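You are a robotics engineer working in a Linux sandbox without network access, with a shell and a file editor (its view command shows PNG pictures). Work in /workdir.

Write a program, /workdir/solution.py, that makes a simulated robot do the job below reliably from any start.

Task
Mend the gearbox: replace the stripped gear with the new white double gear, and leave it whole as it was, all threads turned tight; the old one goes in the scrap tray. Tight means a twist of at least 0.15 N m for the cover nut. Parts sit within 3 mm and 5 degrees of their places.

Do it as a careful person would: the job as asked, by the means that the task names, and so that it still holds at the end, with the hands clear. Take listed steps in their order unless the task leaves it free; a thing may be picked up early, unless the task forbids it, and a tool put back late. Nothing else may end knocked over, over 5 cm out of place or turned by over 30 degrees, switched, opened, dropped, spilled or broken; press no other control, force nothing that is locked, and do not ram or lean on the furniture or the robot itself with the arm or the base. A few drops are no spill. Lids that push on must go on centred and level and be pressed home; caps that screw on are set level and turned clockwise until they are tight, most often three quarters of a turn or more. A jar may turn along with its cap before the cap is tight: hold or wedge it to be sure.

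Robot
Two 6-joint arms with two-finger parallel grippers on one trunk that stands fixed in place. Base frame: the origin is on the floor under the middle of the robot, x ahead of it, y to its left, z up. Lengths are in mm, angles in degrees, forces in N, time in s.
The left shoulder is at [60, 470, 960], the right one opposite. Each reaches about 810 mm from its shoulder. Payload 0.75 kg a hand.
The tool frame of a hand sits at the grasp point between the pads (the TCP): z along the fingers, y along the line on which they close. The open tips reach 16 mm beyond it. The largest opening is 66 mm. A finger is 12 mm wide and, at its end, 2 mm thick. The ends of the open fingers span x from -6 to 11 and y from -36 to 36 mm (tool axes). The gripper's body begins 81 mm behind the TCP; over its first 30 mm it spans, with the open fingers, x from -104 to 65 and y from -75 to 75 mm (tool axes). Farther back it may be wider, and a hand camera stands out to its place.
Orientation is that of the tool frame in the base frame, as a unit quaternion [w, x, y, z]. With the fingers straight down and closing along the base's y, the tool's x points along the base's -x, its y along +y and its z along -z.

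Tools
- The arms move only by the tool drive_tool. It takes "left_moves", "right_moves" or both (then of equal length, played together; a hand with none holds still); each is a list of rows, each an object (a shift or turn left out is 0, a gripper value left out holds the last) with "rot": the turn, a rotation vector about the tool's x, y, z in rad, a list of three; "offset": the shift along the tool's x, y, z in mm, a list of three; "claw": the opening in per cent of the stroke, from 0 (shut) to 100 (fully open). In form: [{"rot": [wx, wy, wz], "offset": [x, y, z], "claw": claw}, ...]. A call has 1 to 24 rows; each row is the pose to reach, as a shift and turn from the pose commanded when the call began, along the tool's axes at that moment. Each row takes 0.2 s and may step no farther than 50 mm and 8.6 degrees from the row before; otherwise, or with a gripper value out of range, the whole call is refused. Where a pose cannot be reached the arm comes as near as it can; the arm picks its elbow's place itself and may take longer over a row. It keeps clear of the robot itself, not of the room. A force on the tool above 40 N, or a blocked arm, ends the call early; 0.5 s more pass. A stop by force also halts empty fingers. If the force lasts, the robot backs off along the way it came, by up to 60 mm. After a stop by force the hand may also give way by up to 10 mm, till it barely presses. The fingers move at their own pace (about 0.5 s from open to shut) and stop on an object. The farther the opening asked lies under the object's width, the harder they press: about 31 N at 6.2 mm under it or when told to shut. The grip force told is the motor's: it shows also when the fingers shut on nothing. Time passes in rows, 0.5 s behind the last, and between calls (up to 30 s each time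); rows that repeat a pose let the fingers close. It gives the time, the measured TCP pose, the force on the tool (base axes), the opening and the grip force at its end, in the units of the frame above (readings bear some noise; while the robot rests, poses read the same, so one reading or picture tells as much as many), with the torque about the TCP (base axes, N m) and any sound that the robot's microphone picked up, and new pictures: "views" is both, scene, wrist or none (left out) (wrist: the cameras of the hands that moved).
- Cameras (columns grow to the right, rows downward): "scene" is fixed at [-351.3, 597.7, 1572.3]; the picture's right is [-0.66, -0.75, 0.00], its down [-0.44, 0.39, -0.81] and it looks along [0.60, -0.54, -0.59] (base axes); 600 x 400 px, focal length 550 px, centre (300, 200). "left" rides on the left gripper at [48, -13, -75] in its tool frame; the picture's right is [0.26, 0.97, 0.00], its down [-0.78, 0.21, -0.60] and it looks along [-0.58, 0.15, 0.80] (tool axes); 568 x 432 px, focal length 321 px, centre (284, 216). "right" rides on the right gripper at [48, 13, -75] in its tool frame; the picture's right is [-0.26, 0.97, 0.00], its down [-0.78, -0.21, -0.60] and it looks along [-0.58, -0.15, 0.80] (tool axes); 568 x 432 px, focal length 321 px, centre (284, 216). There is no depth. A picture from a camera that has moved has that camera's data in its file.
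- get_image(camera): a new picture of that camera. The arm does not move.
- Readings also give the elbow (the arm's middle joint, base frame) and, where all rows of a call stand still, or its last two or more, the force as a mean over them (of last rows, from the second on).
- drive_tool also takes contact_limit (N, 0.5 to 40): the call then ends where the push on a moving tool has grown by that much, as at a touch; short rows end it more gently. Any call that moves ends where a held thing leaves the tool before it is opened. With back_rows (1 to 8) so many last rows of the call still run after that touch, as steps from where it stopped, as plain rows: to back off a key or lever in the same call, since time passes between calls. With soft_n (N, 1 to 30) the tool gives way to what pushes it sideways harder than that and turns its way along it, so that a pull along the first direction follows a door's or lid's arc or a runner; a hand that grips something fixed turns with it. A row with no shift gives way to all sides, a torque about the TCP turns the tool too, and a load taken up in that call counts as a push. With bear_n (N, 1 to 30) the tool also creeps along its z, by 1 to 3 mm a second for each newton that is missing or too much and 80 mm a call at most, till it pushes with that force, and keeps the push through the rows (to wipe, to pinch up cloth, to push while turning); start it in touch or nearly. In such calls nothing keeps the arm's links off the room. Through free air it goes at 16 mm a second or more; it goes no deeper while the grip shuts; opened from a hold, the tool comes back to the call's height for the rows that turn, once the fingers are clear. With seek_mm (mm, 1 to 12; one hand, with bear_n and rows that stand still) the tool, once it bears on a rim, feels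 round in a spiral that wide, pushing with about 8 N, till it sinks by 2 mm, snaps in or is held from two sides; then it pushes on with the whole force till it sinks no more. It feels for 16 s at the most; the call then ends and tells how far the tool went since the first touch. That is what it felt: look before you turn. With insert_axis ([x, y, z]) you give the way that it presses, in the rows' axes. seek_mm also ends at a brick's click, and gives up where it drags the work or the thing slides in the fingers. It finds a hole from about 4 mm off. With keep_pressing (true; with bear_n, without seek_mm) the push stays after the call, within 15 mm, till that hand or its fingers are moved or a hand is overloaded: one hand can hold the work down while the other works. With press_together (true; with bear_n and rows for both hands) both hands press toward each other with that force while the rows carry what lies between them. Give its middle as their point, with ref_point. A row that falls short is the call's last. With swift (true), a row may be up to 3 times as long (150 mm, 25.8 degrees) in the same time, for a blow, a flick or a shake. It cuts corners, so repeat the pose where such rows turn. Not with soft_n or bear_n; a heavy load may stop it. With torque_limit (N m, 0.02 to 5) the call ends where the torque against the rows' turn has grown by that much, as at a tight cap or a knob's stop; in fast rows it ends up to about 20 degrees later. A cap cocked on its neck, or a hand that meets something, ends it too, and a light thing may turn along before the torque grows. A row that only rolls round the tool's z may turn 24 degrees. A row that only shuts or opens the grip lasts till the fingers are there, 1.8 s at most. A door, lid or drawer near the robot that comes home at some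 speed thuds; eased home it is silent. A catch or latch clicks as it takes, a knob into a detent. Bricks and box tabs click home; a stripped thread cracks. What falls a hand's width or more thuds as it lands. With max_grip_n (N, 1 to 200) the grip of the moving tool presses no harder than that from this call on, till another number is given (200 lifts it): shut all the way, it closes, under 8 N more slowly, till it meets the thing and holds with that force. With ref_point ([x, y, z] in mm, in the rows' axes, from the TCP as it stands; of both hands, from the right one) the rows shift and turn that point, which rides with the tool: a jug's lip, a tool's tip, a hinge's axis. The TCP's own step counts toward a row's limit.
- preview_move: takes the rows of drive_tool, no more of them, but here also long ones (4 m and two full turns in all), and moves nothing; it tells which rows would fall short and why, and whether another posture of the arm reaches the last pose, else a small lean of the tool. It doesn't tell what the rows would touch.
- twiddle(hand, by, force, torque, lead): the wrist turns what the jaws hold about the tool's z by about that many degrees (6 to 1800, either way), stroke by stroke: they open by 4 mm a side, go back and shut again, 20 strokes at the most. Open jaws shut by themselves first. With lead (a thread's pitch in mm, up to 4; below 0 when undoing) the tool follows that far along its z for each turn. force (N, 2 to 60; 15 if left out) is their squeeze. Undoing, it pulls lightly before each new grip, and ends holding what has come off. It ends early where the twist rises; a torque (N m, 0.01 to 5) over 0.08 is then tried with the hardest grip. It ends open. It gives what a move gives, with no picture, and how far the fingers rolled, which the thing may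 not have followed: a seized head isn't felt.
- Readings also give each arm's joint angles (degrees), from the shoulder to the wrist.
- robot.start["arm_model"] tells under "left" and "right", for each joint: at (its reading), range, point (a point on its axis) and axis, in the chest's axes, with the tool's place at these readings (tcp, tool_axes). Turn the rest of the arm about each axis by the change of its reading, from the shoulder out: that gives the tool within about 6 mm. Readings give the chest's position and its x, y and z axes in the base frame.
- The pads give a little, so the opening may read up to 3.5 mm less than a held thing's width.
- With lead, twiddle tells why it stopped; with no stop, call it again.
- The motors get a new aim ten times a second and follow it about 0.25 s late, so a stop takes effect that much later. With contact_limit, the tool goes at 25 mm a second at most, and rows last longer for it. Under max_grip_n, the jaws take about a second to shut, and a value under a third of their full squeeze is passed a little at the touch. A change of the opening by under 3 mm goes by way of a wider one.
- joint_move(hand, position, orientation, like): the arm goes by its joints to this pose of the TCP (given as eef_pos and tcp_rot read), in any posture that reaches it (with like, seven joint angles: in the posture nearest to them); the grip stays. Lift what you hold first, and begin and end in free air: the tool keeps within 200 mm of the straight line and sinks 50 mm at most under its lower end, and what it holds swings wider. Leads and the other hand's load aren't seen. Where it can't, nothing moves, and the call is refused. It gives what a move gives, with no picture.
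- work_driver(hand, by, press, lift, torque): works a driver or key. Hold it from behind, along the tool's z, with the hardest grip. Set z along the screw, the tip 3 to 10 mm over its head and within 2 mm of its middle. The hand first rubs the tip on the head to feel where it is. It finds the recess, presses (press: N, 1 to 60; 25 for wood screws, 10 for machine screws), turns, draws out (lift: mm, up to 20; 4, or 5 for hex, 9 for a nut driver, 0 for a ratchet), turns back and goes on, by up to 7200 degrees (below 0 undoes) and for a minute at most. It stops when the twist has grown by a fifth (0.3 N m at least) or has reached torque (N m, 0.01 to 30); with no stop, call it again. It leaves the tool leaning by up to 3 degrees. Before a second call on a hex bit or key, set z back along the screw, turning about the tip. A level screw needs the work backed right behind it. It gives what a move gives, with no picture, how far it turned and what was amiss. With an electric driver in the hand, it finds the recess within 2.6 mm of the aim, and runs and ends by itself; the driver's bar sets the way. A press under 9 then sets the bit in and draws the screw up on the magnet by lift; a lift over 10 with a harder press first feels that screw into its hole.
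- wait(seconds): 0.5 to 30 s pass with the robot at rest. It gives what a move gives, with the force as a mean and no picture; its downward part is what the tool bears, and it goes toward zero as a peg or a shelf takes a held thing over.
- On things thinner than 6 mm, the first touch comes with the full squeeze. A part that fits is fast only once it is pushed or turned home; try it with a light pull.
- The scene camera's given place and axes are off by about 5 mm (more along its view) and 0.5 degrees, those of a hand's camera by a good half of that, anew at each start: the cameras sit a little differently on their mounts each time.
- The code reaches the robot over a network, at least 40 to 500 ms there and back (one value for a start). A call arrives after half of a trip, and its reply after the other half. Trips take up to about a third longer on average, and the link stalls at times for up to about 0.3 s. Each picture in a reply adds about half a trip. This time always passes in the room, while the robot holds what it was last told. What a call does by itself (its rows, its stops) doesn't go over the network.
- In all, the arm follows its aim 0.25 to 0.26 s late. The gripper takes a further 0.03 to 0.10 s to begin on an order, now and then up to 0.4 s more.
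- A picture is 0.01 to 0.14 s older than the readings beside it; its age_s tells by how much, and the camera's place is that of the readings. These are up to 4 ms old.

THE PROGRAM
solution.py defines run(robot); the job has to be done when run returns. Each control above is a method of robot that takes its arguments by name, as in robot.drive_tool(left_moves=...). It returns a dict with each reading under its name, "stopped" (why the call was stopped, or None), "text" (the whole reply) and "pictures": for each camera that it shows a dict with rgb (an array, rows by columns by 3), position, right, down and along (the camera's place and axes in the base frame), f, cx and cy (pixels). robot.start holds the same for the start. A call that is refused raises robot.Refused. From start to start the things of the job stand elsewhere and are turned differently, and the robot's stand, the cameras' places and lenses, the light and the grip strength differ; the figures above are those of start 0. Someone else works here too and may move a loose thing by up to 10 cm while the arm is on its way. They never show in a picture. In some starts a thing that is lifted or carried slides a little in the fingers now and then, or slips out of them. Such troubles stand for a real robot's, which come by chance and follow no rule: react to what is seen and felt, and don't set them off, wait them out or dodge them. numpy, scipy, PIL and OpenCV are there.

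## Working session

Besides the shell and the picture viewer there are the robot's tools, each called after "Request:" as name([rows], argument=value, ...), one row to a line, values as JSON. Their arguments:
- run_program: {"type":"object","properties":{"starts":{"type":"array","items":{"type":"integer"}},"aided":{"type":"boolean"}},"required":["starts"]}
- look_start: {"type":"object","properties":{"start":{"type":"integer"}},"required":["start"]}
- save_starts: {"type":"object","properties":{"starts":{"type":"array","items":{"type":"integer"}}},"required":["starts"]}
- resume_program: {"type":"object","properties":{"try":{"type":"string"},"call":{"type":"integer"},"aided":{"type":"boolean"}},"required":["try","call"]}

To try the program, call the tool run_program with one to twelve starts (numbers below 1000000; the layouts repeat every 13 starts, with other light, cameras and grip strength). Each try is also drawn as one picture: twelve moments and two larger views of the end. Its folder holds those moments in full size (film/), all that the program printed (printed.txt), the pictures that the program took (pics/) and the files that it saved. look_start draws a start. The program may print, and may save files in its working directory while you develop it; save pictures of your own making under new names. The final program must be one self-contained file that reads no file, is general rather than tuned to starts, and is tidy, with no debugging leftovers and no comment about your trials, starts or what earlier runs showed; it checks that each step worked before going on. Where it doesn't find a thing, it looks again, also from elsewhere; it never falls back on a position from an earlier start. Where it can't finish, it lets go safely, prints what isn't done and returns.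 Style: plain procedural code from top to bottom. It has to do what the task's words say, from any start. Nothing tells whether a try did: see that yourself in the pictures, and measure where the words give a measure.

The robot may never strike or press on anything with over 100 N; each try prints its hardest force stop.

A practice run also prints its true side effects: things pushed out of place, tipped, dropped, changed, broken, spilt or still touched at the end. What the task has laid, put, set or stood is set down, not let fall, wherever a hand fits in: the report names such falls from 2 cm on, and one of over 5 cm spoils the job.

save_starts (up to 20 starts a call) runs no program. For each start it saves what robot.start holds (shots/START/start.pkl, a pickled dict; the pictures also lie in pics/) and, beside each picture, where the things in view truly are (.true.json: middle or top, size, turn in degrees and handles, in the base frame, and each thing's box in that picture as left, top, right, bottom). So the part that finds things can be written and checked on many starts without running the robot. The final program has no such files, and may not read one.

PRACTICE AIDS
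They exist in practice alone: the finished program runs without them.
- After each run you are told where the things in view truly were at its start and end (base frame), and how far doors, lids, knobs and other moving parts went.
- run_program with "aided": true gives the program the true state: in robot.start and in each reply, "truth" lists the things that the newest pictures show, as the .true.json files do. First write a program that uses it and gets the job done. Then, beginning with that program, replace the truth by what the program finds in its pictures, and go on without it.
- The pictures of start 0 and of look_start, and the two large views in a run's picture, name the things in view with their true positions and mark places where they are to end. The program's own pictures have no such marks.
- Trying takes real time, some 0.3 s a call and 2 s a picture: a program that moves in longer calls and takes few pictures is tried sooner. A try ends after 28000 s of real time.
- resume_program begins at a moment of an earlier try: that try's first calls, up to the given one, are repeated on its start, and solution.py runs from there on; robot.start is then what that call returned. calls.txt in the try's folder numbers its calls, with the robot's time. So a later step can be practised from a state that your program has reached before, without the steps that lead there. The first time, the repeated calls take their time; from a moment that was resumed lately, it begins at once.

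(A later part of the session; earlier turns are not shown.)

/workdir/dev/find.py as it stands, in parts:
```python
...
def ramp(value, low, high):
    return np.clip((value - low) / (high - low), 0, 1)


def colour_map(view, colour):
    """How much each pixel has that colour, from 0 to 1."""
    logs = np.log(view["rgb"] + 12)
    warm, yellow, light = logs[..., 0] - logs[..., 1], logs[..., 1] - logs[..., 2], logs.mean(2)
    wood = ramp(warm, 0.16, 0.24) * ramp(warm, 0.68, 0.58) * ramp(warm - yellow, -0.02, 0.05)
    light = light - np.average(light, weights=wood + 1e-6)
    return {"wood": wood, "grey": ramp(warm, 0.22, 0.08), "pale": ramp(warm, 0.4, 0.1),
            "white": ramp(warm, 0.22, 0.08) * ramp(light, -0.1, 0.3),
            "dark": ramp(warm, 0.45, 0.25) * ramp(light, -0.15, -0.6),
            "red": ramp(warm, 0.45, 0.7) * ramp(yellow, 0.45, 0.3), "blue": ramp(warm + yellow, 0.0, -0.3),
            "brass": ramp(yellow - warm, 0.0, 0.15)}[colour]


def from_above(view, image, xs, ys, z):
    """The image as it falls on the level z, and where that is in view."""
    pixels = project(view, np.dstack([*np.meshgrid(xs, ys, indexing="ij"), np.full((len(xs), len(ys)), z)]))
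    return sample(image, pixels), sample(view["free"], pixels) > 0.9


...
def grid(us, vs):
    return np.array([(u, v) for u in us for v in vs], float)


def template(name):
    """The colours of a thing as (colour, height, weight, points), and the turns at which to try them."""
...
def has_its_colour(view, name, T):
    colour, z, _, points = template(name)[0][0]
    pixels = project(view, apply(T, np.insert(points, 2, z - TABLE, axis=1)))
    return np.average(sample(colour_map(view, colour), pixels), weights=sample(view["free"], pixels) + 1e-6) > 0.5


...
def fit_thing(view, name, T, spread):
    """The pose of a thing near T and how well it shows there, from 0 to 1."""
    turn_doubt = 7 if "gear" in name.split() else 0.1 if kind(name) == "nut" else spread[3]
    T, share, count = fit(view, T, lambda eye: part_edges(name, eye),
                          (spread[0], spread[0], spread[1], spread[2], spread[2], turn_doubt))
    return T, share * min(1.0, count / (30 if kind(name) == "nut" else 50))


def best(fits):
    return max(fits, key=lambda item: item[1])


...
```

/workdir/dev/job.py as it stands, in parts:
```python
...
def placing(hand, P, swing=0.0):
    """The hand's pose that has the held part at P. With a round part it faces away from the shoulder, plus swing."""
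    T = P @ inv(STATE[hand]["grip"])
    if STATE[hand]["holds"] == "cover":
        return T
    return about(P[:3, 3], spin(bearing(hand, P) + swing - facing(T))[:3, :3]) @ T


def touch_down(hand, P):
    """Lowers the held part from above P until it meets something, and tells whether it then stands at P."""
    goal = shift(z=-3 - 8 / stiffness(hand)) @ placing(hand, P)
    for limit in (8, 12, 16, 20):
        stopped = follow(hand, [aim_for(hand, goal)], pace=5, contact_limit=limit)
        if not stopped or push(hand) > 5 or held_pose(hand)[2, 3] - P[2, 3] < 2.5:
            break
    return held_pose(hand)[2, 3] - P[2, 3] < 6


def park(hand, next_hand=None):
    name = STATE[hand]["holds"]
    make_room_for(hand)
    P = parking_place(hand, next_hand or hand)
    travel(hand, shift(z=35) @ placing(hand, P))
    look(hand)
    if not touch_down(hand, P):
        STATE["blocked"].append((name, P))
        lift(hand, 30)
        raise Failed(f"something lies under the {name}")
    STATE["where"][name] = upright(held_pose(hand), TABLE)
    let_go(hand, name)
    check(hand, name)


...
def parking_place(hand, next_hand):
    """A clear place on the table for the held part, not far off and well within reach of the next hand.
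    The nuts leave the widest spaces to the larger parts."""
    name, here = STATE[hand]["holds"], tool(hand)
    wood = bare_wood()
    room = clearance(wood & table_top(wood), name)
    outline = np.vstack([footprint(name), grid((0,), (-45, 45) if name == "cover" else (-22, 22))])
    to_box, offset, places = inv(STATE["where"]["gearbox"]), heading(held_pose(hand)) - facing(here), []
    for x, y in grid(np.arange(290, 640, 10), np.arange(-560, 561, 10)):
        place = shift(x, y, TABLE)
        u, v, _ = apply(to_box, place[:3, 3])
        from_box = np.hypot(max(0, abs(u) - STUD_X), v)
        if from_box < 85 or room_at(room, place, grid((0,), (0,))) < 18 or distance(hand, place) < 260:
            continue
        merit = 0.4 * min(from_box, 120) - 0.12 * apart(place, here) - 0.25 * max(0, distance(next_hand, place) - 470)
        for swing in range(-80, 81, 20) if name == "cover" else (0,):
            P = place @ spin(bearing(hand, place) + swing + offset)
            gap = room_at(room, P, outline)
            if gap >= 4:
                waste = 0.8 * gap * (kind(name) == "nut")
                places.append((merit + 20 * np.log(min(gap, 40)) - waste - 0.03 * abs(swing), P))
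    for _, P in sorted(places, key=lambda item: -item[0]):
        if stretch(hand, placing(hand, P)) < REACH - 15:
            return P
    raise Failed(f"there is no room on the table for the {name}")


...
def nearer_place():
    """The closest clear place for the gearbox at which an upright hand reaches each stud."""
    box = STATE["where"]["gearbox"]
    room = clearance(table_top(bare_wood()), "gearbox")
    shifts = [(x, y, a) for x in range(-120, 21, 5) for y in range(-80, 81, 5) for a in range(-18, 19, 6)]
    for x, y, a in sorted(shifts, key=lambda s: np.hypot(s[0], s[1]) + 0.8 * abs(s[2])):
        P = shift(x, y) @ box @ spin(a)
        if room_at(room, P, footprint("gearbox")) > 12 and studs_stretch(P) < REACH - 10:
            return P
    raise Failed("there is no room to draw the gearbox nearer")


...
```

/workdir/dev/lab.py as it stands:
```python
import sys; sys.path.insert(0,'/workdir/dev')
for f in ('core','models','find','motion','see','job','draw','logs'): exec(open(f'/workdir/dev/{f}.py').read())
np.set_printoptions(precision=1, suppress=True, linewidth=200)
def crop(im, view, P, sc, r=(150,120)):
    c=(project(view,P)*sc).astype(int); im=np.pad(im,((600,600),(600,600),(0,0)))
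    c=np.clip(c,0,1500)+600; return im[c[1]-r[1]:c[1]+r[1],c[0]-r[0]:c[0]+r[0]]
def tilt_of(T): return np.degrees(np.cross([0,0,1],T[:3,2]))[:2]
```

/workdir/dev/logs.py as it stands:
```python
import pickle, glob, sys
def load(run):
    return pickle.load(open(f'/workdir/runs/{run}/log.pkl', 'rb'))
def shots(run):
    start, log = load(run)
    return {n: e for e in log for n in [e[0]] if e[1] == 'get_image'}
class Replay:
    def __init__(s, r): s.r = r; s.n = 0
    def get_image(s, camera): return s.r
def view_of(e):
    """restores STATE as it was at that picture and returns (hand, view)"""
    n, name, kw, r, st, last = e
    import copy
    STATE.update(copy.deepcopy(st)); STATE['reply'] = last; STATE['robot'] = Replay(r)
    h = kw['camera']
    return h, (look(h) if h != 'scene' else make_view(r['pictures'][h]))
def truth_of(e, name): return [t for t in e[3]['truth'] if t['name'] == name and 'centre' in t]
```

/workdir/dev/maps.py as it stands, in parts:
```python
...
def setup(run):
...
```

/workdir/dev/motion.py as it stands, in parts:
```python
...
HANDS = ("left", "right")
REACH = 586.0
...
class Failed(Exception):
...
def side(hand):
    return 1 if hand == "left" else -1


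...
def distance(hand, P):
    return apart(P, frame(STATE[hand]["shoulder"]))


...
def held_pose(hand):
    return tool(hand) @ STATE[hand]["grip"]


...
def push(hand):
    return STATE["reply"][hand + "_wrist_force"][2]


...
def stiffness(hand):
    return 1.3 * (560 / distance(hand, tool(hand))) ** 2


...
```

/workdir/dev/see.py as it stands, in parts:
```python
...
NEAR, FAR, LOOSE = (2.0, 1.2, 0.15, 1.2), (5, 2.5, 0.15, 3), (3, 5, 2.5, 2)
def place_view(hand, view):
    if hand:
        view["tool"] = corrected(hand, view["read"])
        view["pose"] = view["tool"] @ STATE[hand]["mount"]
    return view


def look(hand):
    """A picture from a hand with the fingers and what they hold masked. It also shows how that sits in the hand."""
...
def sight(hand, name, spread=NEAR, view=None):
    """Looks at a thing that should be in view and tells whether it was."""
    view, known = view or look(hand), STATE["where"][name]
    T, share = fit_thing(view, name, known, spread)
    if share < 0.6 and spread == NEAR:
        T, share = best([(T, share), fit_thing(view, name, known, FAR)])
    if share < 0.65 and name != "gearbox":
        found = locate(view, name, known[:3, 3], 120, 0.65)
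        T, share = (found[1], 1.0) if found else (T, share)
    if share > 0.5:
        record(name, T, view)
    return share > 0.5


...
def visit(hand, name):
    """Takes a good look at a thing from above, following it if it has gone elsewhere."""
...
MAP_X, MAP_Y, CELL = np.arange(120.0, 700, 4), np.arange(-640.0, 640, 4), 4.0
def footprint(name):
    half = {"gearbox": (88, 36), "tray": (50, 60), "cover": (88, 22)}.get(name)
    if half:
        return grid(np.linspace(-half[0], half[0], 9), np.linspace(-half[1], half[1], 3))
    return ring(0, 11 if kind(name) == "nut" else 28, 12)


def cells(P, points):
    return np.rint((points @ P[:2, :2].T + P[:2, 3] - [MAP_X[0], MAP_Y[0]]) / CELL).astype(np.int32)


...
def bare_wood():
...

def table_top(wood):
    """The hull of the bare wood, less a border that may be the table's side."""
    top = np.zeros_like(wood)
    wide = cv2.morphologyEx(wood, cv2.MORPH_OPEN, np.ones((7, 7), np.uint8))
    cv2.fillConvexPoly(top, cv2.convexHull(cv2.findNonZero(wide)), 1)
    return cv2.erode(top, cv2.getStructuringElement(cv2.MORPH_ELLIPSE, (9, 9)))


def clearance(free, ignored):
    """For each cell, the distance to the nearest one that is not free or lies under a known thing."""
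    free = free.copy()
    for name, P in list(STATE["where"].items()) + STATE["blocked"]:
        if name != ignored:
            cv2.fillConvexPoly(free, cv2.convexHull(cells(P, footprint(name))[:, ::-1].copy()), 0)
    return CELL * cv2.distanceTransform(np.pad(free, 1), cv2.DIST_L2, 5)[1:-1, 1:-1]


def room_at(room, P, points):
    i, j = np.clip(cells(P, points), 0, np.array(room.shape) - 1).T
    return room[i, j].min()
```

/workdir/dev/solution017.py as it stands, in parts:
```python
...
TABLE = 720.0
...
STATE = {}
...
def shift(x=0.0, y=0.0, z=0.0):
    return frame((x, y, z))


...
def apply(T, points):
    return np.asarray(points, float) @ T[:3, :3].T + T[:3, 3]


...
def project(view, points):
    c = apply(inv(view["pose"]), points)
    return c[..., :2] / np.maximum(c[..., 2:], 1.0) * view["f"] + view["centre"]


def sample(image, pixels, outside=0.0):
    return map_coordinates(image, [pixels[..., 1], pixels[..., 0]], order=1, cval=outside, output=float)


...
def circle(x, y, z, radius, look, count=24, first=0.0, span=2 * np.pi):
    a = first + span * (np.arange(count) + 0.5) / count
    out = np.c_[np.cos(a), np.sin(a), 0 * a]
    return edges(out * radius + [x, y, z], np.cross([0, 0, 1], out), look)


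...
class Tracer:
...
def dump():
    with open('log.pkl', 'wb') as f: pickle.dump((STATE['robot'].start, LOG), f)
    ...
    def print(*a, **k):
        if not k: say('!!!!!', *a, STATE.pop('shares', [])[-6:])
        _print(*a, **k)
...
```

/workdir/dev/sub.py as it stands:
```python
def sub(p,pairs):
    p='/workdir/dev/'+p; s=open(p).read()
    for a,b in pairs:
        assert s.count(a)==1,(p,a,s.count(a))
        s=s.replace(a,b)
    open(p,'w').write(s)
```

```bash
cd /workdir && sed -n 196,226p runs/026_start75/trace.txt | cut -c1-230; cat dev/crp.py; python - <<'E'
exec(open('/workdir/dev/lab.py').read())
start,LOG=load('026_start75')
for e in LOG:
    if 183<=e[0]<=205:
        t=[ (x['name'],x.get('centre'),x.get('tilt')) for x in (e[3].get('truth') or []) if 'blue' in x['name']]
        print(e[0],e[1],e[2].get('camera'),e[3]['time_s'] if 'time_s' in e[3] else '',t, [l for l in e[3]['text'].split('\n') if 'sound' in l or 'left the' in l or 'stopped' in l] )
E
```

```text
===== remove blue gear
172 t=270 r travel<come_down [440.9 -43.  859.2] off [ 3.9 -1.3  4.1] F [2.2, 0.7, 2.9] -0.02 w 33.0 0.2 roll 0.8  
    #173 gearbox [424.4 -12.5 763.6] -64.3 ['ge 0.82'] T(423 -13 769 y-62 t0) 
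174 t=271 r lower<come_down [439.6 -39.  828.3] off [ 3.2 -1.2  5.2] F [1.4, 1.2, 2.2] 0.03 w 33.0 0.1 roll 0.7  
    #175 gearbox [424.  -12.3 763.6] -64.3 ['ge 0.79'] T(423 -13 769 y-62 t0) 
176 t=272 r lower<come_down [439.2 -38.8 805.4] off [ 2.5 -1.1  5.4] F [1.9, 1.2, 1.9] -0.05 w 33.0 0.0 roll 0.7  
177 t=273 r relax<come_down [438.5 -39.7 803.1] off [-0.3 -4.6 -9.8] F [7.5, 8.1, 2.6] 0.02 w 33.0 0.0 roll 0.8  
    #178 gearbox [423.8 -12.3 763.9] -64.3 ['ge 0.80'] T(423 -13 769 y-62 t0) 
179 t=275 r lift<lower [438.9 -39.  824.9] off [ -2.   -6.3 -25.8] F [0.4, 0.2, -4.6] 0.04 w 33.0 0.1 roll 0.8  
180 t=276 r lower<settle [438.9 -37.8 803.7] off [ 1.7 -0.1  3.7] F [1.7, 1.7, 2.2] 0.0 w 33.0 0.1 roll 0.8  
181 t=277 r relax<settle [438.8 -38.  803.2] off [-0.5 -2.9 -9.8] F [-2.6, -4.3, -0.7] 0.02 w 33.0 0.1 roll 0.8  
182 t=279 r lift<lower [438.7 -37.3 827. ] off [ -3.   -4.9 -25.6] F [-1.0, -1.1, -3.2] 0.02 w 33.0 0.1 roll 0.8  
183 t=280 r lower<settle [438.3 -38.7 804.3] off [0.3 0.1 2.5] F [-4.2, -6.0, 1.0] -0.01 w 33.0 0.0 roll 0.8  
184 t=281 r relax<settle [438.2 -39.1 804.7] off [ -1.9  -2.9 -10.1] F [-5.2, -5.6, 0.0] -0.04 w 33.0 0.1 roll 0.8  
      settled True [1.2 0.9 2.4] -> [1.5 0.3 0.8] slant 0.5 swing -0.0
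185 t=282 r set_claw<shut_on [439.2 -39.1 804.6] off [ -0.9  -2.9 -10.2] F [6.7, 7.6, 4.5] -0.01 w 16.8 22.3 roll 0.8  
186 t=284 r lift<take_off [440.7 -37.6 846. ] off [ -1.8  -4.2 -27.3] F [-0.6, -0.5, -4.5] -0.02 w 16.8 21.9 roll 0.8  
    #187 take_off gearbox d [ 0.7  0.1 -0.2] tilt [ 0.  -0.4] in tool [-7.9 28.9 82.5] slack 0.0 ['bl 0.79', 'ge 0.82'] T(423 -12 769 y-62 t0) 
    #187 gearbox [424.2 -12.9 763.7] -64.4 ['ge 0.81'] T(423 -12 769 y-62 t0) grip [ 2.4 -0.1 29.1] rel [-1.5  2.  41.7] tilt [-0.1 -0.1] H(440 -39 831 y-62 t0)
!!!!! Once more: the blue gear slipped out of the hand []
----- recover blue gear [355.8 -65.6 720. ]
189 t=289 r lift<recover [359.3 -62.1 934.5] off [  0.7  -0.7 -20.7] F [0.7, 0.1, -3.3] 0.01 w 0.0 17.4 roll 0.0  ['heard: thud']
190 t=290 r travel<view_from_above [332.5 -98.5 926. ] off [ 1.8  1.1 -1.5] F [1.3, 3.1, 1.5] 0.0 w 65.8 0.2 roll 0.6  
193 t=293 r travel<view_from_above [ 266.5 -100.8  935.9] off [3.1 2.6 4.4] F [1.4, 1.3, 1.8] 0.0 w 65.8 0.1 roll 1.1  
196 t=296 r travel<view_from_above [415.5 -98.  929.3] off [1.8 0.6 3.8] F [1.6, 1.4, 3.1] 0.02 w 65.8 0.0 roll 0.6  
199 t=299 r travel<view_from_above [329.8  21.7 926.1] off [4.5 0.7 4.4] F [1.0, 2.3, 3.4] 0.03 w 65.8 0.2 roll 1.0  
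202 t=302 r travel<view_from_above [ 321.  -233.6  929.7] off [1.  0.7 4.1] F [-0.2, 0.9, 2.7] 0.01 w 65.8 0.0 roll 0.8  
205 t=305 r travel<view_from_above [ 268.2 -102.3  930.9] off [3.9 0.7 5. ] F [1.6, -0.1, 2.2] 0.01 w 65.8 0.1 roll 1.2  
      fitted ['stripped gear'] {'left nut': 6.0, 'right nut': 6.0} ['bl 0.31', 'bl 0.17', 'bl 0.36', 'bl 0.23', 'bl 0.30', 'bl 0.19', 'bl 0.17', 'bl 0.35', 'bl 0.38', 'bl 0.49', 'bl 0.59']
      truth frame 423 -12 769 y-62 t0; inion 403 26 772 y-62 t0;  gear 402 -180 737 y54 t0; cover 404 -286 724 y29 t0; r nut 311 139 727 y-70 t0; r nut 327 -131 727 y-82 t0;  gear 421 -6 783 y-63 t0;  tray 403 199 734 y-111 t0
!!!!! Once more: the blue gear is nowhere to be seen ['bl 0.19', 'bl 0.17', 'bl 0.35', 'bl 0.38', 'bl 0.49', 'bl 0.59']
import sys; sys.path.insert(0,'/workdir/dev')
from logs import shots
from PIL import Image, ImageDraw
# crp.py cols scale run:n:x0,y0,x1,y1 ...  -> /tmp/a.png
cols, sc = int(sys.argv[1]), float(sys.argv[2]); ims=[]; C={}
for a in sys.argv[3:]:
    p=a.split(':'); run=p[0]; S=C.setdefault(run,None) or shots(run); C[run]=S
    for n in p[1].split(','):
        e=S[int(n)]; im=Image.fromarray(e[3]['pictures'][e[2]['camera']]['rgb'])
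        b=list(map(int,p[2].split(','))) if len(p)>2 else [0,0,im.width,im.height]
        im=im.crop(b); im=im.point(lambda v:255*(v/255)**.8).resize((int(im.width*sc),int(im.height*sc)),Image.BICUBIC)
        ImageDraw.Draw(im).text((3,3),run[4:]+' '+n,fill=(255,255,0)); ims.append(im)
w=max(i.width for i in ims);h=max(i.height for i in ims)
M=Image.new('RGB',(w*cols,h*((len(ims)+cols-1)//cols)))
for k,i in enumerate(ims): M.paste(i,(k%cols*w,k//cols*h))
M.save('/tmp/a.png')
183 drive_tool None 280.3 [('blue gear', [438.0, -41.0, 789.0], 0)] []
184 drive_tool None 281.1 [('blue gear', [438.0, -41.0, 789.0], 0)] []
185 drive_tool None 282.1 [('blue gear', [438.0, -41.0, 789.0], 0)] []
186 drive_tool None 284.2 [('blue gear', [440.0, -39.0, 830.0], 0)] []
187 get_image right  [('blue gear', [440.0, -39.0, 831.0], 0)] []
188 drive_tool None 286.8 [('blue gear', [139.0, -132.0, 210.0], 26)] ['stopped in row 7 (right hand): the held thing left the tool; the commanded pose is now the measured one']
189 drive_tool None 288.8 [('blue gear', [140.0, -160.0, 58.0], 0)] []
190 drive_tool None 290.4 [('blue gear', [140.0, -160.0, 58.0], 0)] []
191 get_image right  [('blue gear', [140.0, -160.0, 58.0], 0)] []
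192 get_image scene  [] []
193 drive_tool None 292.9 [] []
194 get_image right  [] []
195 get_image scene  [] []
196 drive_tool None 295.8 [] []
197 get_image right  [] []
198 get_image scene  [] []
199 drive_tool None 298.6 [] []
200 get_image right  [] []
201 get_image scene  [] []
202 drive_tool None 302.1 [] []
203 get_image right  [] []
204 get_image scene  [] []
205 drive_tool None 304.9 [] []
```

```bash
cd /workdir && cat > /tmp/t3.py <<'E'
exec(open('/workdir/dev/lab.py').read())
import os,pickle
TN={'white gear':'white double gear','blue gear':'blue gear','stripped gear':'stripped gear'}
out=[]
for run in sorted(f[:-4] for f in os.listdir('/workdir/cache')):
    start,LOG=load(run)
    for k,e in enumerate(LOG[:-1]):
        if e[1]!='get_image' or e[2]['camera']=='scene': continue
        a,b=e[4]['where'],LOG[k+1][4]['where']
        for n in TN:
            if n in b and n in a and not np.allclose(a[n],b[n]) and not e[4][e[2]['camera']]['holds']:
                h,v=view_of(e); T=b[n]
                tr=truth_of(e,TN[n]); ok=bool(tr) and np.hypot(*(np.array(tr[0]['centre'][:2])-T[:2,3]))<25
                colour,z,_,points=template(n)[0][0]
                px=project(v,apply(T,np.insert(points,2,z-TABLE,axis=1))); w=sample(v['free'],px)+1e-6
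                logs=np.log(v['rgb']+12); rb=logs[...,0]-logs[...,2]
                out.append((run,e[0],n,ok,np.average(sample(colour_map(v,colour),px),weights=w),np.average(sample(rb,px),weights=w),w.mean()))
    del LOG
pickle.dump(out,open('/tmp/col.pkl','wb'))
for n in TN:
    r=[o for o in out if o[2]==n and o[3]]
    print(n,len(r),'colour',np.round(np.percentile([o[4] for o in r],[0,1,5,50]),2).tolist(),'r-b',np.round(np.percentile([o[5] for o in r],[0,1,50,99,100]),2).tolist())
    for o in sorted(r,key=lambda o:o[4])[:5]: print('   ',o[0],o[1],'%.2f %.2f %.2f'%o[4:])
for o in out:
    if not o[3]: print('wrong',o[0],o[1],o[2],'%.2f %.2f %.2f'%o[4:])
E
time python /tmp/t3.py
```

```text
white gear 179 colour [0.87, 0.92, 0.93, 1.0] r-b [-0.04, -0.04, 0.04, 0.19, 0.2]
    017_start38 229 0.87 0.07 0.88
    020_start58 228 0.91 0.04 0.81
    020_start51 242 0.92 0.01 0.78
    016_start24 270 0.92 0.06 0.88
    016_start31 236 0.92 0.19 1.00
blue gear 221 colour [1.0, 1.0, 1.0, 1.0] r-b [-1.0, -0.99, -0.83, -0.64, -0.58]
    017_start33 249 1.00 -0.79 0.19
    026_start78 258 1.00 -0.92 0.44
    016_start25 342 1.00 -0.89 0.69
    020_start65 284 1.00 -0.80 0.74
    017_start43 262 1.00 -0.74 0.75
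stripped gear 65 colour [0.58, 0.59, 0.66, 0.87] r-b [0.42, 0.44, 0.56, 0.73, 0.74]
    026_start69 185 0.58 0.54 1.00
    018_start47 207 0.61 0.64 1.00
    018_start55 225 0.66 0.50 1.00
    020_start60 186 0.66 0.59 1.00
    016_start27 212 0.67 0.61 1.00
wrong 026_start73 234 white gear 0.72 -0.76 0.50
wrong 026_start73 236 white gear 0.57 -0.78 1.00
wrong 026_start73 238 white gear 0.49 -0.79 0.94
wrong 026_start73 241 white gear 0.42 -0.77 0.81
wrong 026_start73 249 white gear 0.60 -0.79 1.00
wrong 026_start73 251 white gear 0.53 -0.79 1.00
wrong 026_start73 254 white gear 0.45 -0.78 0.81
wrong 026_start73 260 white gear 0.57 -0.79 1.00
wrong 026_start73 262 white gear 0.53 -0.79 1.00
wrong 026_start73 265 white gear 0.44 -0.78 0.81
wrong 026_start73 270 white gear 0.57 -0.79 1.00
wrong 026_start73 272 white gear 0.53 -0.79 1.00
wrong 026_start73 275 white gear 0.42 -0.78 0.81
real	0m21.667s
user	0m15.757s
sys	0m4.548s
```

```bash
cd /workdir && cat > /tmp/t4.py <<'E'
exec(open('/workdir/dev/lab.py').read())
import os,pickle
rows=[]
for run in sorted(f[:-4] for f in os.listdir('/workdir/cache')):
    if int(run[:3])<17: continue
    start,LOG=load(run)
    for k,e in enumerate(LOG[:-1]):
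        if e[1]=='drive_tool' and 'contact_limit' in e[2] and 'contact_limit' not in LOG[k+1][2]:
            h='left' if 'left_moves' in e[2] else 'right'
            STATE.update(e[4]); STATE['reply']=e[3]; n=STATE[h]['holds']
            if not n: continue
            z=held_pose(h)[2,3]-TABLE-4*(n=='stripped gear')
            rows.append((run,e[0],n,e[2]['contact_limit'],bool(e[3]['stopped']),push(h),z))
    del LOG
pickle.dump(rows,open('/tmp/td.pkl','wb'))
print(len(rows),'stopped',sum(r[4] for r in rows))
for st in (True,False):
    r=[x for x in rows if x[4]==st]
    print(st,'push',np.percentile([x[5] for x in r],[0,2,10,50,90,100]),'z',np.percentile([x[6] for x in r],[0,2,10,50,90,100]))
for x in rows:
    if not x[4] or x[6]<-4: print(x[0],x[1],x[2],x[3],x[4],'F %.1f z %.1f'%x[5:])
E
python /tmp/t4.py | cut -c1-150 | head -90
```

```text
236 stopped 233
True push [-2.6 -0.7 -0.1  1.5  4.1  8.7] z [-5.3 -3.1 -2.3 -0.6  0.9 35.1]
False push [ 1.5  1.6  2.   4.2 11.6 13.4] z [-10.6 -10.3  -8.8  -1.7   1.8   2.6]
026_start70 196 stripped gear 16 False F 13.4 z 2.6
026_start72 207 stripped gear 8 True F -0.2 z -5.3
026_start76 111 left nut 8 False F 1.5 z -10.6
026_start77 198 blue gear 12 False F 4.2 z -1.7
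```

```bash
cd /workdir/dev && cat parks.py; cat sub.py; python - <<'E'
from sub import sub
sub('find.py',[('''    return {"wood": wood, "grey": ramp(warm, 0.22, 0.08), "pale": ramp(warm, 0.4, 0.1),
            "white": ramp(warm, 0.22, 0.08) * ramp(light, -0.1, 0.3),
''','''    return {"wood": wood, "deep wood": wood * (warm > 0.75 * np.average(warm, weights=wood + 1e-6)),
            "grey": ramp(warm, 0.22, 0.08), "pale": ramp(warm, 0.4, 0.1),
            "white": ramp(warm, 0.22, 0.08) * ramp(light, -0.1, 0.3) * ramp(warm + yellow, -0.45, -0.25),
'''),
('''weights=sample(view["free"], pixels) + 1e-6) > 0.5''','''weights=sample(view["free"], pixels) + 1e-6) > 0.4''')])
sub('see.py',[('''        T, share = best([(T, share), fit_thing(view, name, known, FAR)])
    if share < 0.65''','''        T, share = best([(T, share), fit_thing(view, name, known, FAR)])
    if name.endswith("gear") and not has_its_colour(view, name, T):
        share = 0.0
    if share < 0.65'''),
('''def table_top(wood):
    """The hull of the bare wood, less a border that may be the table's side."""
    top = np.zeros_like(wood)
    wide = cv2.morphologyEx(wood, cv2.MORPH_OPEN, np.ones((7, 7), np.uint8))
    cv2.fillConvexPoly(top, cv2.convexHull(cv2.findNonZero(wide)), 1)
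    return cv2.erode(top, cv2.getStructuringElement(cv2.MORPH_ELLIPSE, (9, 9)))
''','''def table_top():
    """The hull of what is clearly wood in all the hands' pictures of it, less a border that may be the table's side."""
    top, shown, doubtful = np.zeros((3, len(MAP_X), len(MAP_Y)), np.uint8)
    for hand, view in STATE["views"]:
        if hand:
            wood, seen = from_above(place_view(hand, view), colour_map(view, "deep wood"), MAP_X, MAP_Y, TABLE)
            shown |= seen
            doubtful |= seen & (wood < 0.5)
    wide = cv2.morphologyEx(shown - doubtful, cv2.MORPH_OPEN, np.ones((5, 5), np.uint8))
    cv2.fillConvexPoly(top, cv2.convexHull(cv2.findNonZero(wide)), 1)
    return cv2.erode(top, cv2.getStructuringElement(cv2.MORPH_ELLIPSE, (11, 11)))


def inside(area):
    """For each cell, the distance to the nearest one outside the area."""
    return CELL * cv2.distanceTransform(np.pad(area, 1), cv2.DIST_L2, 5)[1:-1, 1:-1]
'''),
('''    return CELL * cv2.distanceTransform(np.pad(free, 1), cv2.DIST_L2, 5)[1:-1, 1:-1]


def room_at''','''    return inside(free)


def room_at'''),
('''def room_at(room, P, points):
    i, j = np.clip(cells(P, points), 0,''','''def room_at(room, P, points=((0.0, 0.0),)):
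    i, j = np.clip(cells(P, np.array(points)), 0,''')])
sub('job.py',[('''    goal = shift(z=-3 - 8 / stiffness(hand)) @ placing(hand, P)''','''    goal = shift(z=-5 - 8 / stiffness(hand)) @ placing(hand, P)'''),
('''    return held_pose(hand)[2, 3] - P[2, 3] < 6
''','''    return (stopped or push(hand) > 3) and -7 < held_pose(hand)[2, 3] - P[2, 3] < 6
'''),
('''        raise Failed(f"something lies under the {name}")''','''        raise Failed(f"the {name} does not come to stand on the table")'''),
('''    The nuts leave the widest spaces to the larger parts."""''','''    The nuts leave the widest spaces to the larger parts, and a gear, which can roll, keeps away from the edge."""'''),
('''    wood = bare_wood()
    room = clearance(wood & table_top(wood), name)
''','''    top = table_top()
    room, from_edge = clearance(bare_wood() & top, name), inside(top)
'''),
('''room_at(room, place, grid((0,), (0,))) < 18''','''room_at(room, place) < 18'''),
('''        for swing in range(-80, 81, 20) if name == "cover" else (0,):
''','''        merit += 0.4 * min(room_at(from_edge, place), 130 if name.endswith("gear") else 45)
        for swing in range(-80, 81, 20) if name == "cover" else (0,):
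'''),
('''clearance(table_top(bare_wood()), "gearbox")''','''clearance(table_top(), "gearbox")'''),
('''    if hand:
        park(hand)


def scrap''','''    if hand:
        park(hand)
    else:
        visit(min(HANDS, key=lambda h: distance(h, STATE["where"][name])), name)


def scrap''')])
E
sed -i 's/table_top(bare_wood())/table_top()/' maps.py; cat mock.py | head -80
```

```text
src=open('/workdir/dev/maps.py').read().split("if __name__")[0]; exec(src)
import glob,re,time
for d in sorted(glob.glob('/workdir/runs/'+sys.argv[1]+'*')):
    run=d.split('/')[-1]
    try: LOG=setup(run)
    except StopIteration: continue
    E={e[0]:e for e in LOG}; views=STATE['views']; out=[]; W=bare_wood(); bare_wood_=bare_wood
    bare_wood=lambda:W
    if studs_stretch(STATE['where']['gearbox'])>REACH:
        try: P=nearer_place(); out.append('slide %.0f'%apart(P,STATE['where']['gearbox']))
        except Failed as t: out.append('NO SLIDE')
    placed={}
    for l in open(d+'/trace.txt'):
        m=re.match(r'\s*(\d+) t=\d+ (.) travel<park',l)
        if not m: continue
        n=int(m.group(1)); hand={'l':'left','r':'right'}[m.group(2)]
        STATE.update(E[n][4]); STATE['views']=views; STATE['reply']=E[max(k for k in E if k<n and E[k][1]=='drive_tool')][3]
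        name=STATE[hand]['holds']
        for k in placed:
            if k in STATE['where']: STATE['where'][k]=placed[k]
        try:
            P=placed[name]=parking_place(hand,hand); room=clearance(W&table_top(W),name)
            out.append('%s %d,%d g%d'%(name[:2],P[0,3],P[1,3],room_at(room,P,np.vstack([footprint(name), grid((0,), (-45, 45) if name == "cover" else (-22, 22))]))))
        except Failed: out.append(name+' NO ROOM')
    bare_wood=bare_wood_
    print(run[9:],int(run[9:])%13,' | '.join(out))
def sub(p,pairs):
    p='/workdir/dev/'+p; s=open(p).read()
    for a,b in pairs:
        assert s.count(a)==1,(p,a,s.count(a))
        s=s.replace(a,b)
    open(p,'w').write(s)
"""kinematic stand-in: exercises the control flow of solution code without pictures"""
import sys, json, traceback
exec(open('/workdir/dev/lab.py').read())
rng=np.random.default_rng(0)
class Refused(Exception): pass
class Fake:
    Refused=Refused
    def __init__(s,seed,trouble=0,box=None):
        s.start=pickle.load(open(f'/workdir/shots/{seed}/start.pkl','rb')); tr={}
        for k in range(seed%13,33,13):
            for c in ('scene','left','right'):
                tr.update({x['name']:x for x in json.load(open(f'/workdir/shots/{k}/pics/000_{c}.true.json'))['things'] if 'centre' in x})
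        P=lambda n,z:shift(*tr[n]['centre'][:2],z)@spin(tr[n]['yaw'])
        s.W={'gearbox':P('gearbox frame',PLATE),'white gear':P('white double gear',TABLE),'tray':P('scrap tray',TABLE)}
        s.box0=s.W['gearbox'].copy()
        s.on={'left nut','right nut','cover','blue gear','stripped gear'}; s.up={'left nut':0,'right nut':0}
        s.T={h:read_pose(s.start,h) for h in HANDS}; s.C={h:s.T[h].copy() for h in HANDS}; s.w={h:66. for h in HANDS}; s.held={h:None for h in HANDS}
        s.roll={h:s.start[h+'_joint angles'][6]*(1 if h=='right' else -1) for h in HANDS}; s.t=0; s.tq=0; s.trouble=trouble; s.n=0; s.pics=0; s.events=[]; s.tilts={}
    def pose(s,n):
        for h in HANDS:
            if s.held[h] and s.held[h][0]==n and n not in s.on: return s.T[h]@s.held[h][1]
        if n in s.on: return s.W['gearbox']@shift(SEATS[n][0],0,SEATS[n][1]+s.up.get(n,0))
        return s.W[n]
    def reply(s,stopped=None,text=''):
        if stopped or text: s.C[s.h]=s.T[s.h].copy()
        r={'stopped':stopped,'text':text,'time_s':s.t}
        for h in HANDS:
            x,y,z,w=Rotation.from_matrix(s.T[h][:3,:3]).as_quat()
            r.update({h+'_eef_pos':s.T[h][:3,3].tolist(),h+'_tcp_rot':[w,x,y,z],h+'_width':s.w[h],h+'_joint angles':[0]*6+[s.roll[h]*(1 if h=='right' else -1)],h+'_torque':[0,0,s.tq],h+'_wrist_force':[0,0,0],h+'_grasp_force':0})
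        return r
    def get_image(s,camera):
        s.pics+=1; p=dict(s.start['pictures'][camera])
        if camera!='scene':
            C=s.T[camera]@STATE[camera]['told mount']; p.update(position=C[:3,3],right=C[:3,0],down=C[:3,1],along=C[:3,2],rgb=np.zeros((432,568,3)))
        return {'pictures':{camera:p}}
    def floor(s,n,P):
        B=s.W['gearbox']
        if n in SEATS and apart(P,B@shift(SEATS[n][0]))<4: return PLATE+SEATS[n][1]+(6 if 'nut' in n else 0),True
        return (TABLE+4 if apart(P,s.W['tray'])<25 else TABLE),False
    def drive_tool(s,**kw):
        h='left' if 'left_moves' in kw else 'right'; rows=kw[h+'_moves']; A=s.C[h].copy(); s.h=h; prev=np.zeros(6); s.t+=.7+.2*len(rows); s.n+=1
        assert 1<=len(rows)<=24,len(rows)
        if s.trouble and rng.random()<s.trouble and A[2,3]>870:
            n=rng.choice([k for k in s.W if k=='gearbox' or (k not in s.on and not any(x and x[0]==k for x in s.held.values()) and k!='stripped gear')]); d=rng.normal(size=2); d*=rng.uniform(30,100)/np.hypot(*d)
            if s.W[n][0,3]+d[0]>300: s.W[n]=shift(*d)@s.W[n]; s.events.append('moved '+n); s.box0=s.W[n].copy() if n=='gearbox' else s.box0
        for r in rows:
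            x=np.r_[r['offset'],r['rot']]; d=unstep(inv(step(prev))@step(x)); only=np.abs(d[:5]).max()<1e-6; prev=x
            assert np.linalg.norm(d[:3])<=50 and np.degrees(np.linalg.norm(d[3:]))<=(24 if only else 8.6),d
            C=A@step(x); old=s.T[h]
            r0=distance(h,C); pl=.05*r0; dz=np.clip(old[2,3]-C[2,3],7-pl,7); T=about(STATE[h]['shoulder'],turn(apply(spin(bearing(h,C)),[0,1,0])*-dz/r0))@C
            if 'bear_n' in kw: T=old
            if stretch(h,C)>604: return s.reply(None,'out of reach')
            if stretch(h,T)>604: return s.reply(None,'out of reach')
            wr=lambda T:frame(apply(T,[0,0,-200]))
            s.roll[h]+=wrap(bearing(h,wr(T))-facing(T)-bearing(h,wr(old))+facing(old)); assert abs(s.roll[h])<175,s.roll
            s.T[h]=T; s.C[h]=C
            if 'claw' in r:
                if r['claw']==0 and not s.held[h]:
                    s.w[h]=0
                    for n in list(s.on)+[k for k in s.W if k in SEATS and k not in s.on]:
                        P=s.pose(n); c=apply(inv(P),apply(T,[2,0,10.5]))
                        if (abs(c[0])<60 and abs(c[1])<9 if n=='cover' else np.hypot(*c[:2])<7) and 0<HEIGHTS[kind(n)]+2-c[2]<16 and not(n!='cover' and 'gear' in n and 'cover' in s.on and n in s.on):
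                            s.held[h]=(n,inv(T)@P); s.w[h]={'nut':20,'cover':43}.get(kind(n),17); s.tilts[n]=(h[0],int(round(np.degrees(np.arccos(min(1,-T[2,2]))))))
                elif r['claw']>0:
                    if s.held[h] and s.held[h][0] not in s.on:
                        n=s.held[h][0]; P=s.pose(n); z,seated=s.floor(n,P); assert P[2,3]-z<8,('let fall',n,P[2,3]-z)
                        if seated: s.on.add(n); s.W.pop(n,None)
                        else: s.W[n]=upright(P,z)
                    s.held[h]=None; s.w[h]=r['claw']*.66; s.tq=0
            if s.held[h]:
                n,G=s.held[h]
                if n in s.on and 'nut' in n and only:
                    s.up[n]=min(6,s.up[n]-np.degrees(d[5])/360*.95); s.tq=0
                    if s.up[n]<0:
                        s.tq=s.up[n]*360*.008
                        if -s.tq>kw.get('torque_limit',9): return s.reply('torque')
                elif n in s.on and n=='cover' and apart(T@G,s.pose(n))>.5 and (T@G)[2,3]<s.pose(n)[2,3]+15 and len(s.on)>0 and STATE[h]['holds'] is None: s.W['gearbox']=upright(T@G,PLATE)
                elif n in s.on and (T@G)[2,3]>s.pose(n)[2,3]+(8 if 'nut' in n else 14):
                    assert s.up.get(n,6)>5.99; s.on.remove(n)
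                elif n not in s.on:
```

```bash
cd /workdir/dev && python - <<'E'
s=open('parks.py').read()
s=s.replace("table_top(W)","table_top()").replace("out.append('%s %d,%d g%d'%(name[:2],P[0,3],P[1,3],","out.append('%s %d,%d e%d g%d'%(name[:2],P[0,3],P[1,3],room_at(inside(table_top()),P),")
open('parks.py','w').write(s)
E
time python parks.py 026; python parks.py 020
```

```text
67 2 le 390,230 e48 g21 | ri 390,-190 e56 g19 | co 470,380 e124 g32 | bl 470,480 e124 g38
68 3 slide 16 | le 310,60 e72 g24 | ri 330,-160 e92 g24 | co 360,-260 e128 g42 | bl 420,-330 e188 g39
69 4 le 430,180 e236 g20 | ri 410,130 e212 g20 | co 320,510 e67 g25 | bl 370,40 e172 g42
70 5 le 370,180 e80 g29 | ri 360,-180 e76 g25 | co 370,330 e80 g40 | co 370,330 e80 g40 | bl 460,-220 e176 g39
71 6 le 290,180 e52 g12 | ri 400,-190 e164 g29 | co 360,330 e120 g28 | bl 400,-270 e168 g44
72 7 slide 36 | le 360,-110 e47 g25 | ri 350,-350 e133 g25 | co 300,-360 e85 g12 | bl 470,-460 e161 g17 | st 520,-520 e100 g22
73 8 le 330,130 e46 g24 | ri 420,-220 e128 g24 | co 430,-310 e136 g39 | bl 500,-370 e200 g38
74 9 slide 11 | le 380,300 e48 g28 | ri 430,280 e100 g12 | co 430,530 e94 g23 | co 430,530 e94 g23 | bl 380,400 e48 g16
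75 10 le 320,140 e40 g17 | ri 340,-130 e60 g25 | co 410,-290 e132 g38
76 11 slide 71 | left nut NO ROOM | ri 320,-200 e47 g28 | co 400,-250 e137 g42 | bl 530,-190 e169 g28
77 12 slide 0 | le 470,190 e196 g21 | ri 410,-150 e128 g24 | co 370,430 e92 g40 | co 370,430 e92 g40 | bl 490,130 e212 g26
78 0 le 380,210 e30 g16 | ri 440,-190 e96 g23 | co 460,510 e92 g40 | bl 460,330 e104 g23
49 10 le 330,140 e40 g19 | ri 350,-120 e68 g25 | co 410,-320 e125 g39 | co 410,-320 e125 g39 | bl 440,-250 e156 g21
51 12 slide 0 | le 460,190 e196 g16 | ri 400,-150 e136 g24 | co 400,390 e140 g36 | bl 450,130 e184 g24 | le 460,180 e196 g21 | le 460,180 e196 g21
57 5 le 360,180 e76 g28 | ri 350,-170 e68 g25 | co 370,330 e84 g34 | bl 420,-230 e136 g44 | le 370,190 e84 g24
58 6 le 290,160 e44 g24 | ri 400,-180 e160 g26 | co 360,400 e112 g40
59 7 slide 32 | le 360,-110 e43 g22 | ri 360,-330 e123 g31 | co 300,-350 e71 g16 | bl 480,-450 e162 g23
60 8 le 330,130 e51 g24 | ri 420,-230 e132 g28 | co 430,-320 e139 g39 | bl 490,-390 e190 g39 | le 320,130 e43 g23 | le 330,130 e51 g20 | le 330,130 e51 g20 | le 330,130 e51 g20 | le 330,130 e51 g20 | le 330,130 e51 g20
61 9 slide 11 | le 460,280 e112 g22 | ri 420,300 e72 g21 | co 440,510 e92 g33 | co 440,510 e92 g33 | bl 460,340 e112 g12 | ri 420,310 e72 g28
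62 10 le 330,140 e40 g24 | ri 350,-110 e68 g25 | co 410,-280 e124 g40 | bl 480,-350 e199 g40 | le 330,140 e40 g24
63 11 slide 71 | le 460,-230 e200 g25 | ri 430,-260 e183 g22 | co 320,-320 e91 g39 | bl 500,-180 e196 g25
64 12 slide 0 | le 320,320 e56 g23 | ri 390,-140 e124 g24 | co 480,140 e216 g16 | co 370,450 e103 g32 | bl 460,140 e196 g36 | le 470,210 e208 g16 | le 470,210 e208 g16
65 0 slide 11 | le 380,210 e44 g16 | ri 430,-190 e96 g21 | co 470,360 e128 g36 | bl 480,450 e129 g37
66 1 le 300,220 e52 g28 | ri 290,-140 e44 g20 | co 360,420 e112 g40 | bl 430,-230 e188 g43 | ri 290,-140 e44 g20 | le 300,220 e52 g28
real	0m29.260s
user	0m28.447s
sys	0m0.814s
```

```bash
cd /workdir/dev && cat > /tmp/t5.py <<'E'
src=open('/workdir/dev/maps.py').read().split("if __name__")[0]; exec(src)
import re
ims=[]
for run in sys.argv[1:]:
    LOG=setup(run); E={e[0]:e for e in LOG}; views=STATE['views']
    xs,ys=np.arange(120,700,1.0),np.arange(-640,640,1.0); img=np.zeros((len(xs),len(ys),3)); 
    for hand,v in STATE['views'][::-1]:
        for c in range(3):
            val,seen=from_above(v,v['rgb'][...,c],xs,ys,TABLE); img[...,c][seen]=val[seen]
    img=255*(img/255)**.7
    l=next(l for l in open(f'/workdir/runs/{run}/trace.txt') if 'travel<park' in l); m=re.match(r'\s*(\d+) t=\d+ (.) travel<park',l)
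    n=int(m.group(1)); hand={'l':'left','r':'right'}[m.group(2)]
    STATE.update(E[n][4]); STATE['views']=views; STATE['reply']=E[max(k for k in E if k<n and E[k][1]=='drive_tool')][3]
    room=clearance(bare_wood()&table_top(),'x'); b=np.kron(room>=18,np.ones((4,4)))[:len(xs),:len(ys)]>0
    img[b]=img[b]*[.6,1,.6]+[0,30,0]; img=img.clip(0,255).astype(np.uint8)
    px=lambda P:(int(P[1]+640),int(P[0]-120))
    for k,P in STATE['where'].items(): cv2.polylines(img,[cv2.convexHull(np.array([px(p) for p in apply(P,np.insert(footprint(k),2,0,axis=1))]))],True,(0,0,255),2)
    for h in HANDS: cv2.circle(img,px(STATE[h]['shoulder']),int(np.sqrt((REACH-15)**2-25**2)),(255,255,0),1)
    print(run,hand,STATE[hand]['holds'])
    ims.append(img[::-1,::-1][60:540])
Image.fromarray(np.vstack(ims)).save('/tmp/a.png')
E
python /tmp/t5.py 026_start76 020_start63 026_start72 026_start74
```

```text
026_start76 left left nut
020_start63 right left nut
026_start72 right left nut
026_start74 left left nut
```

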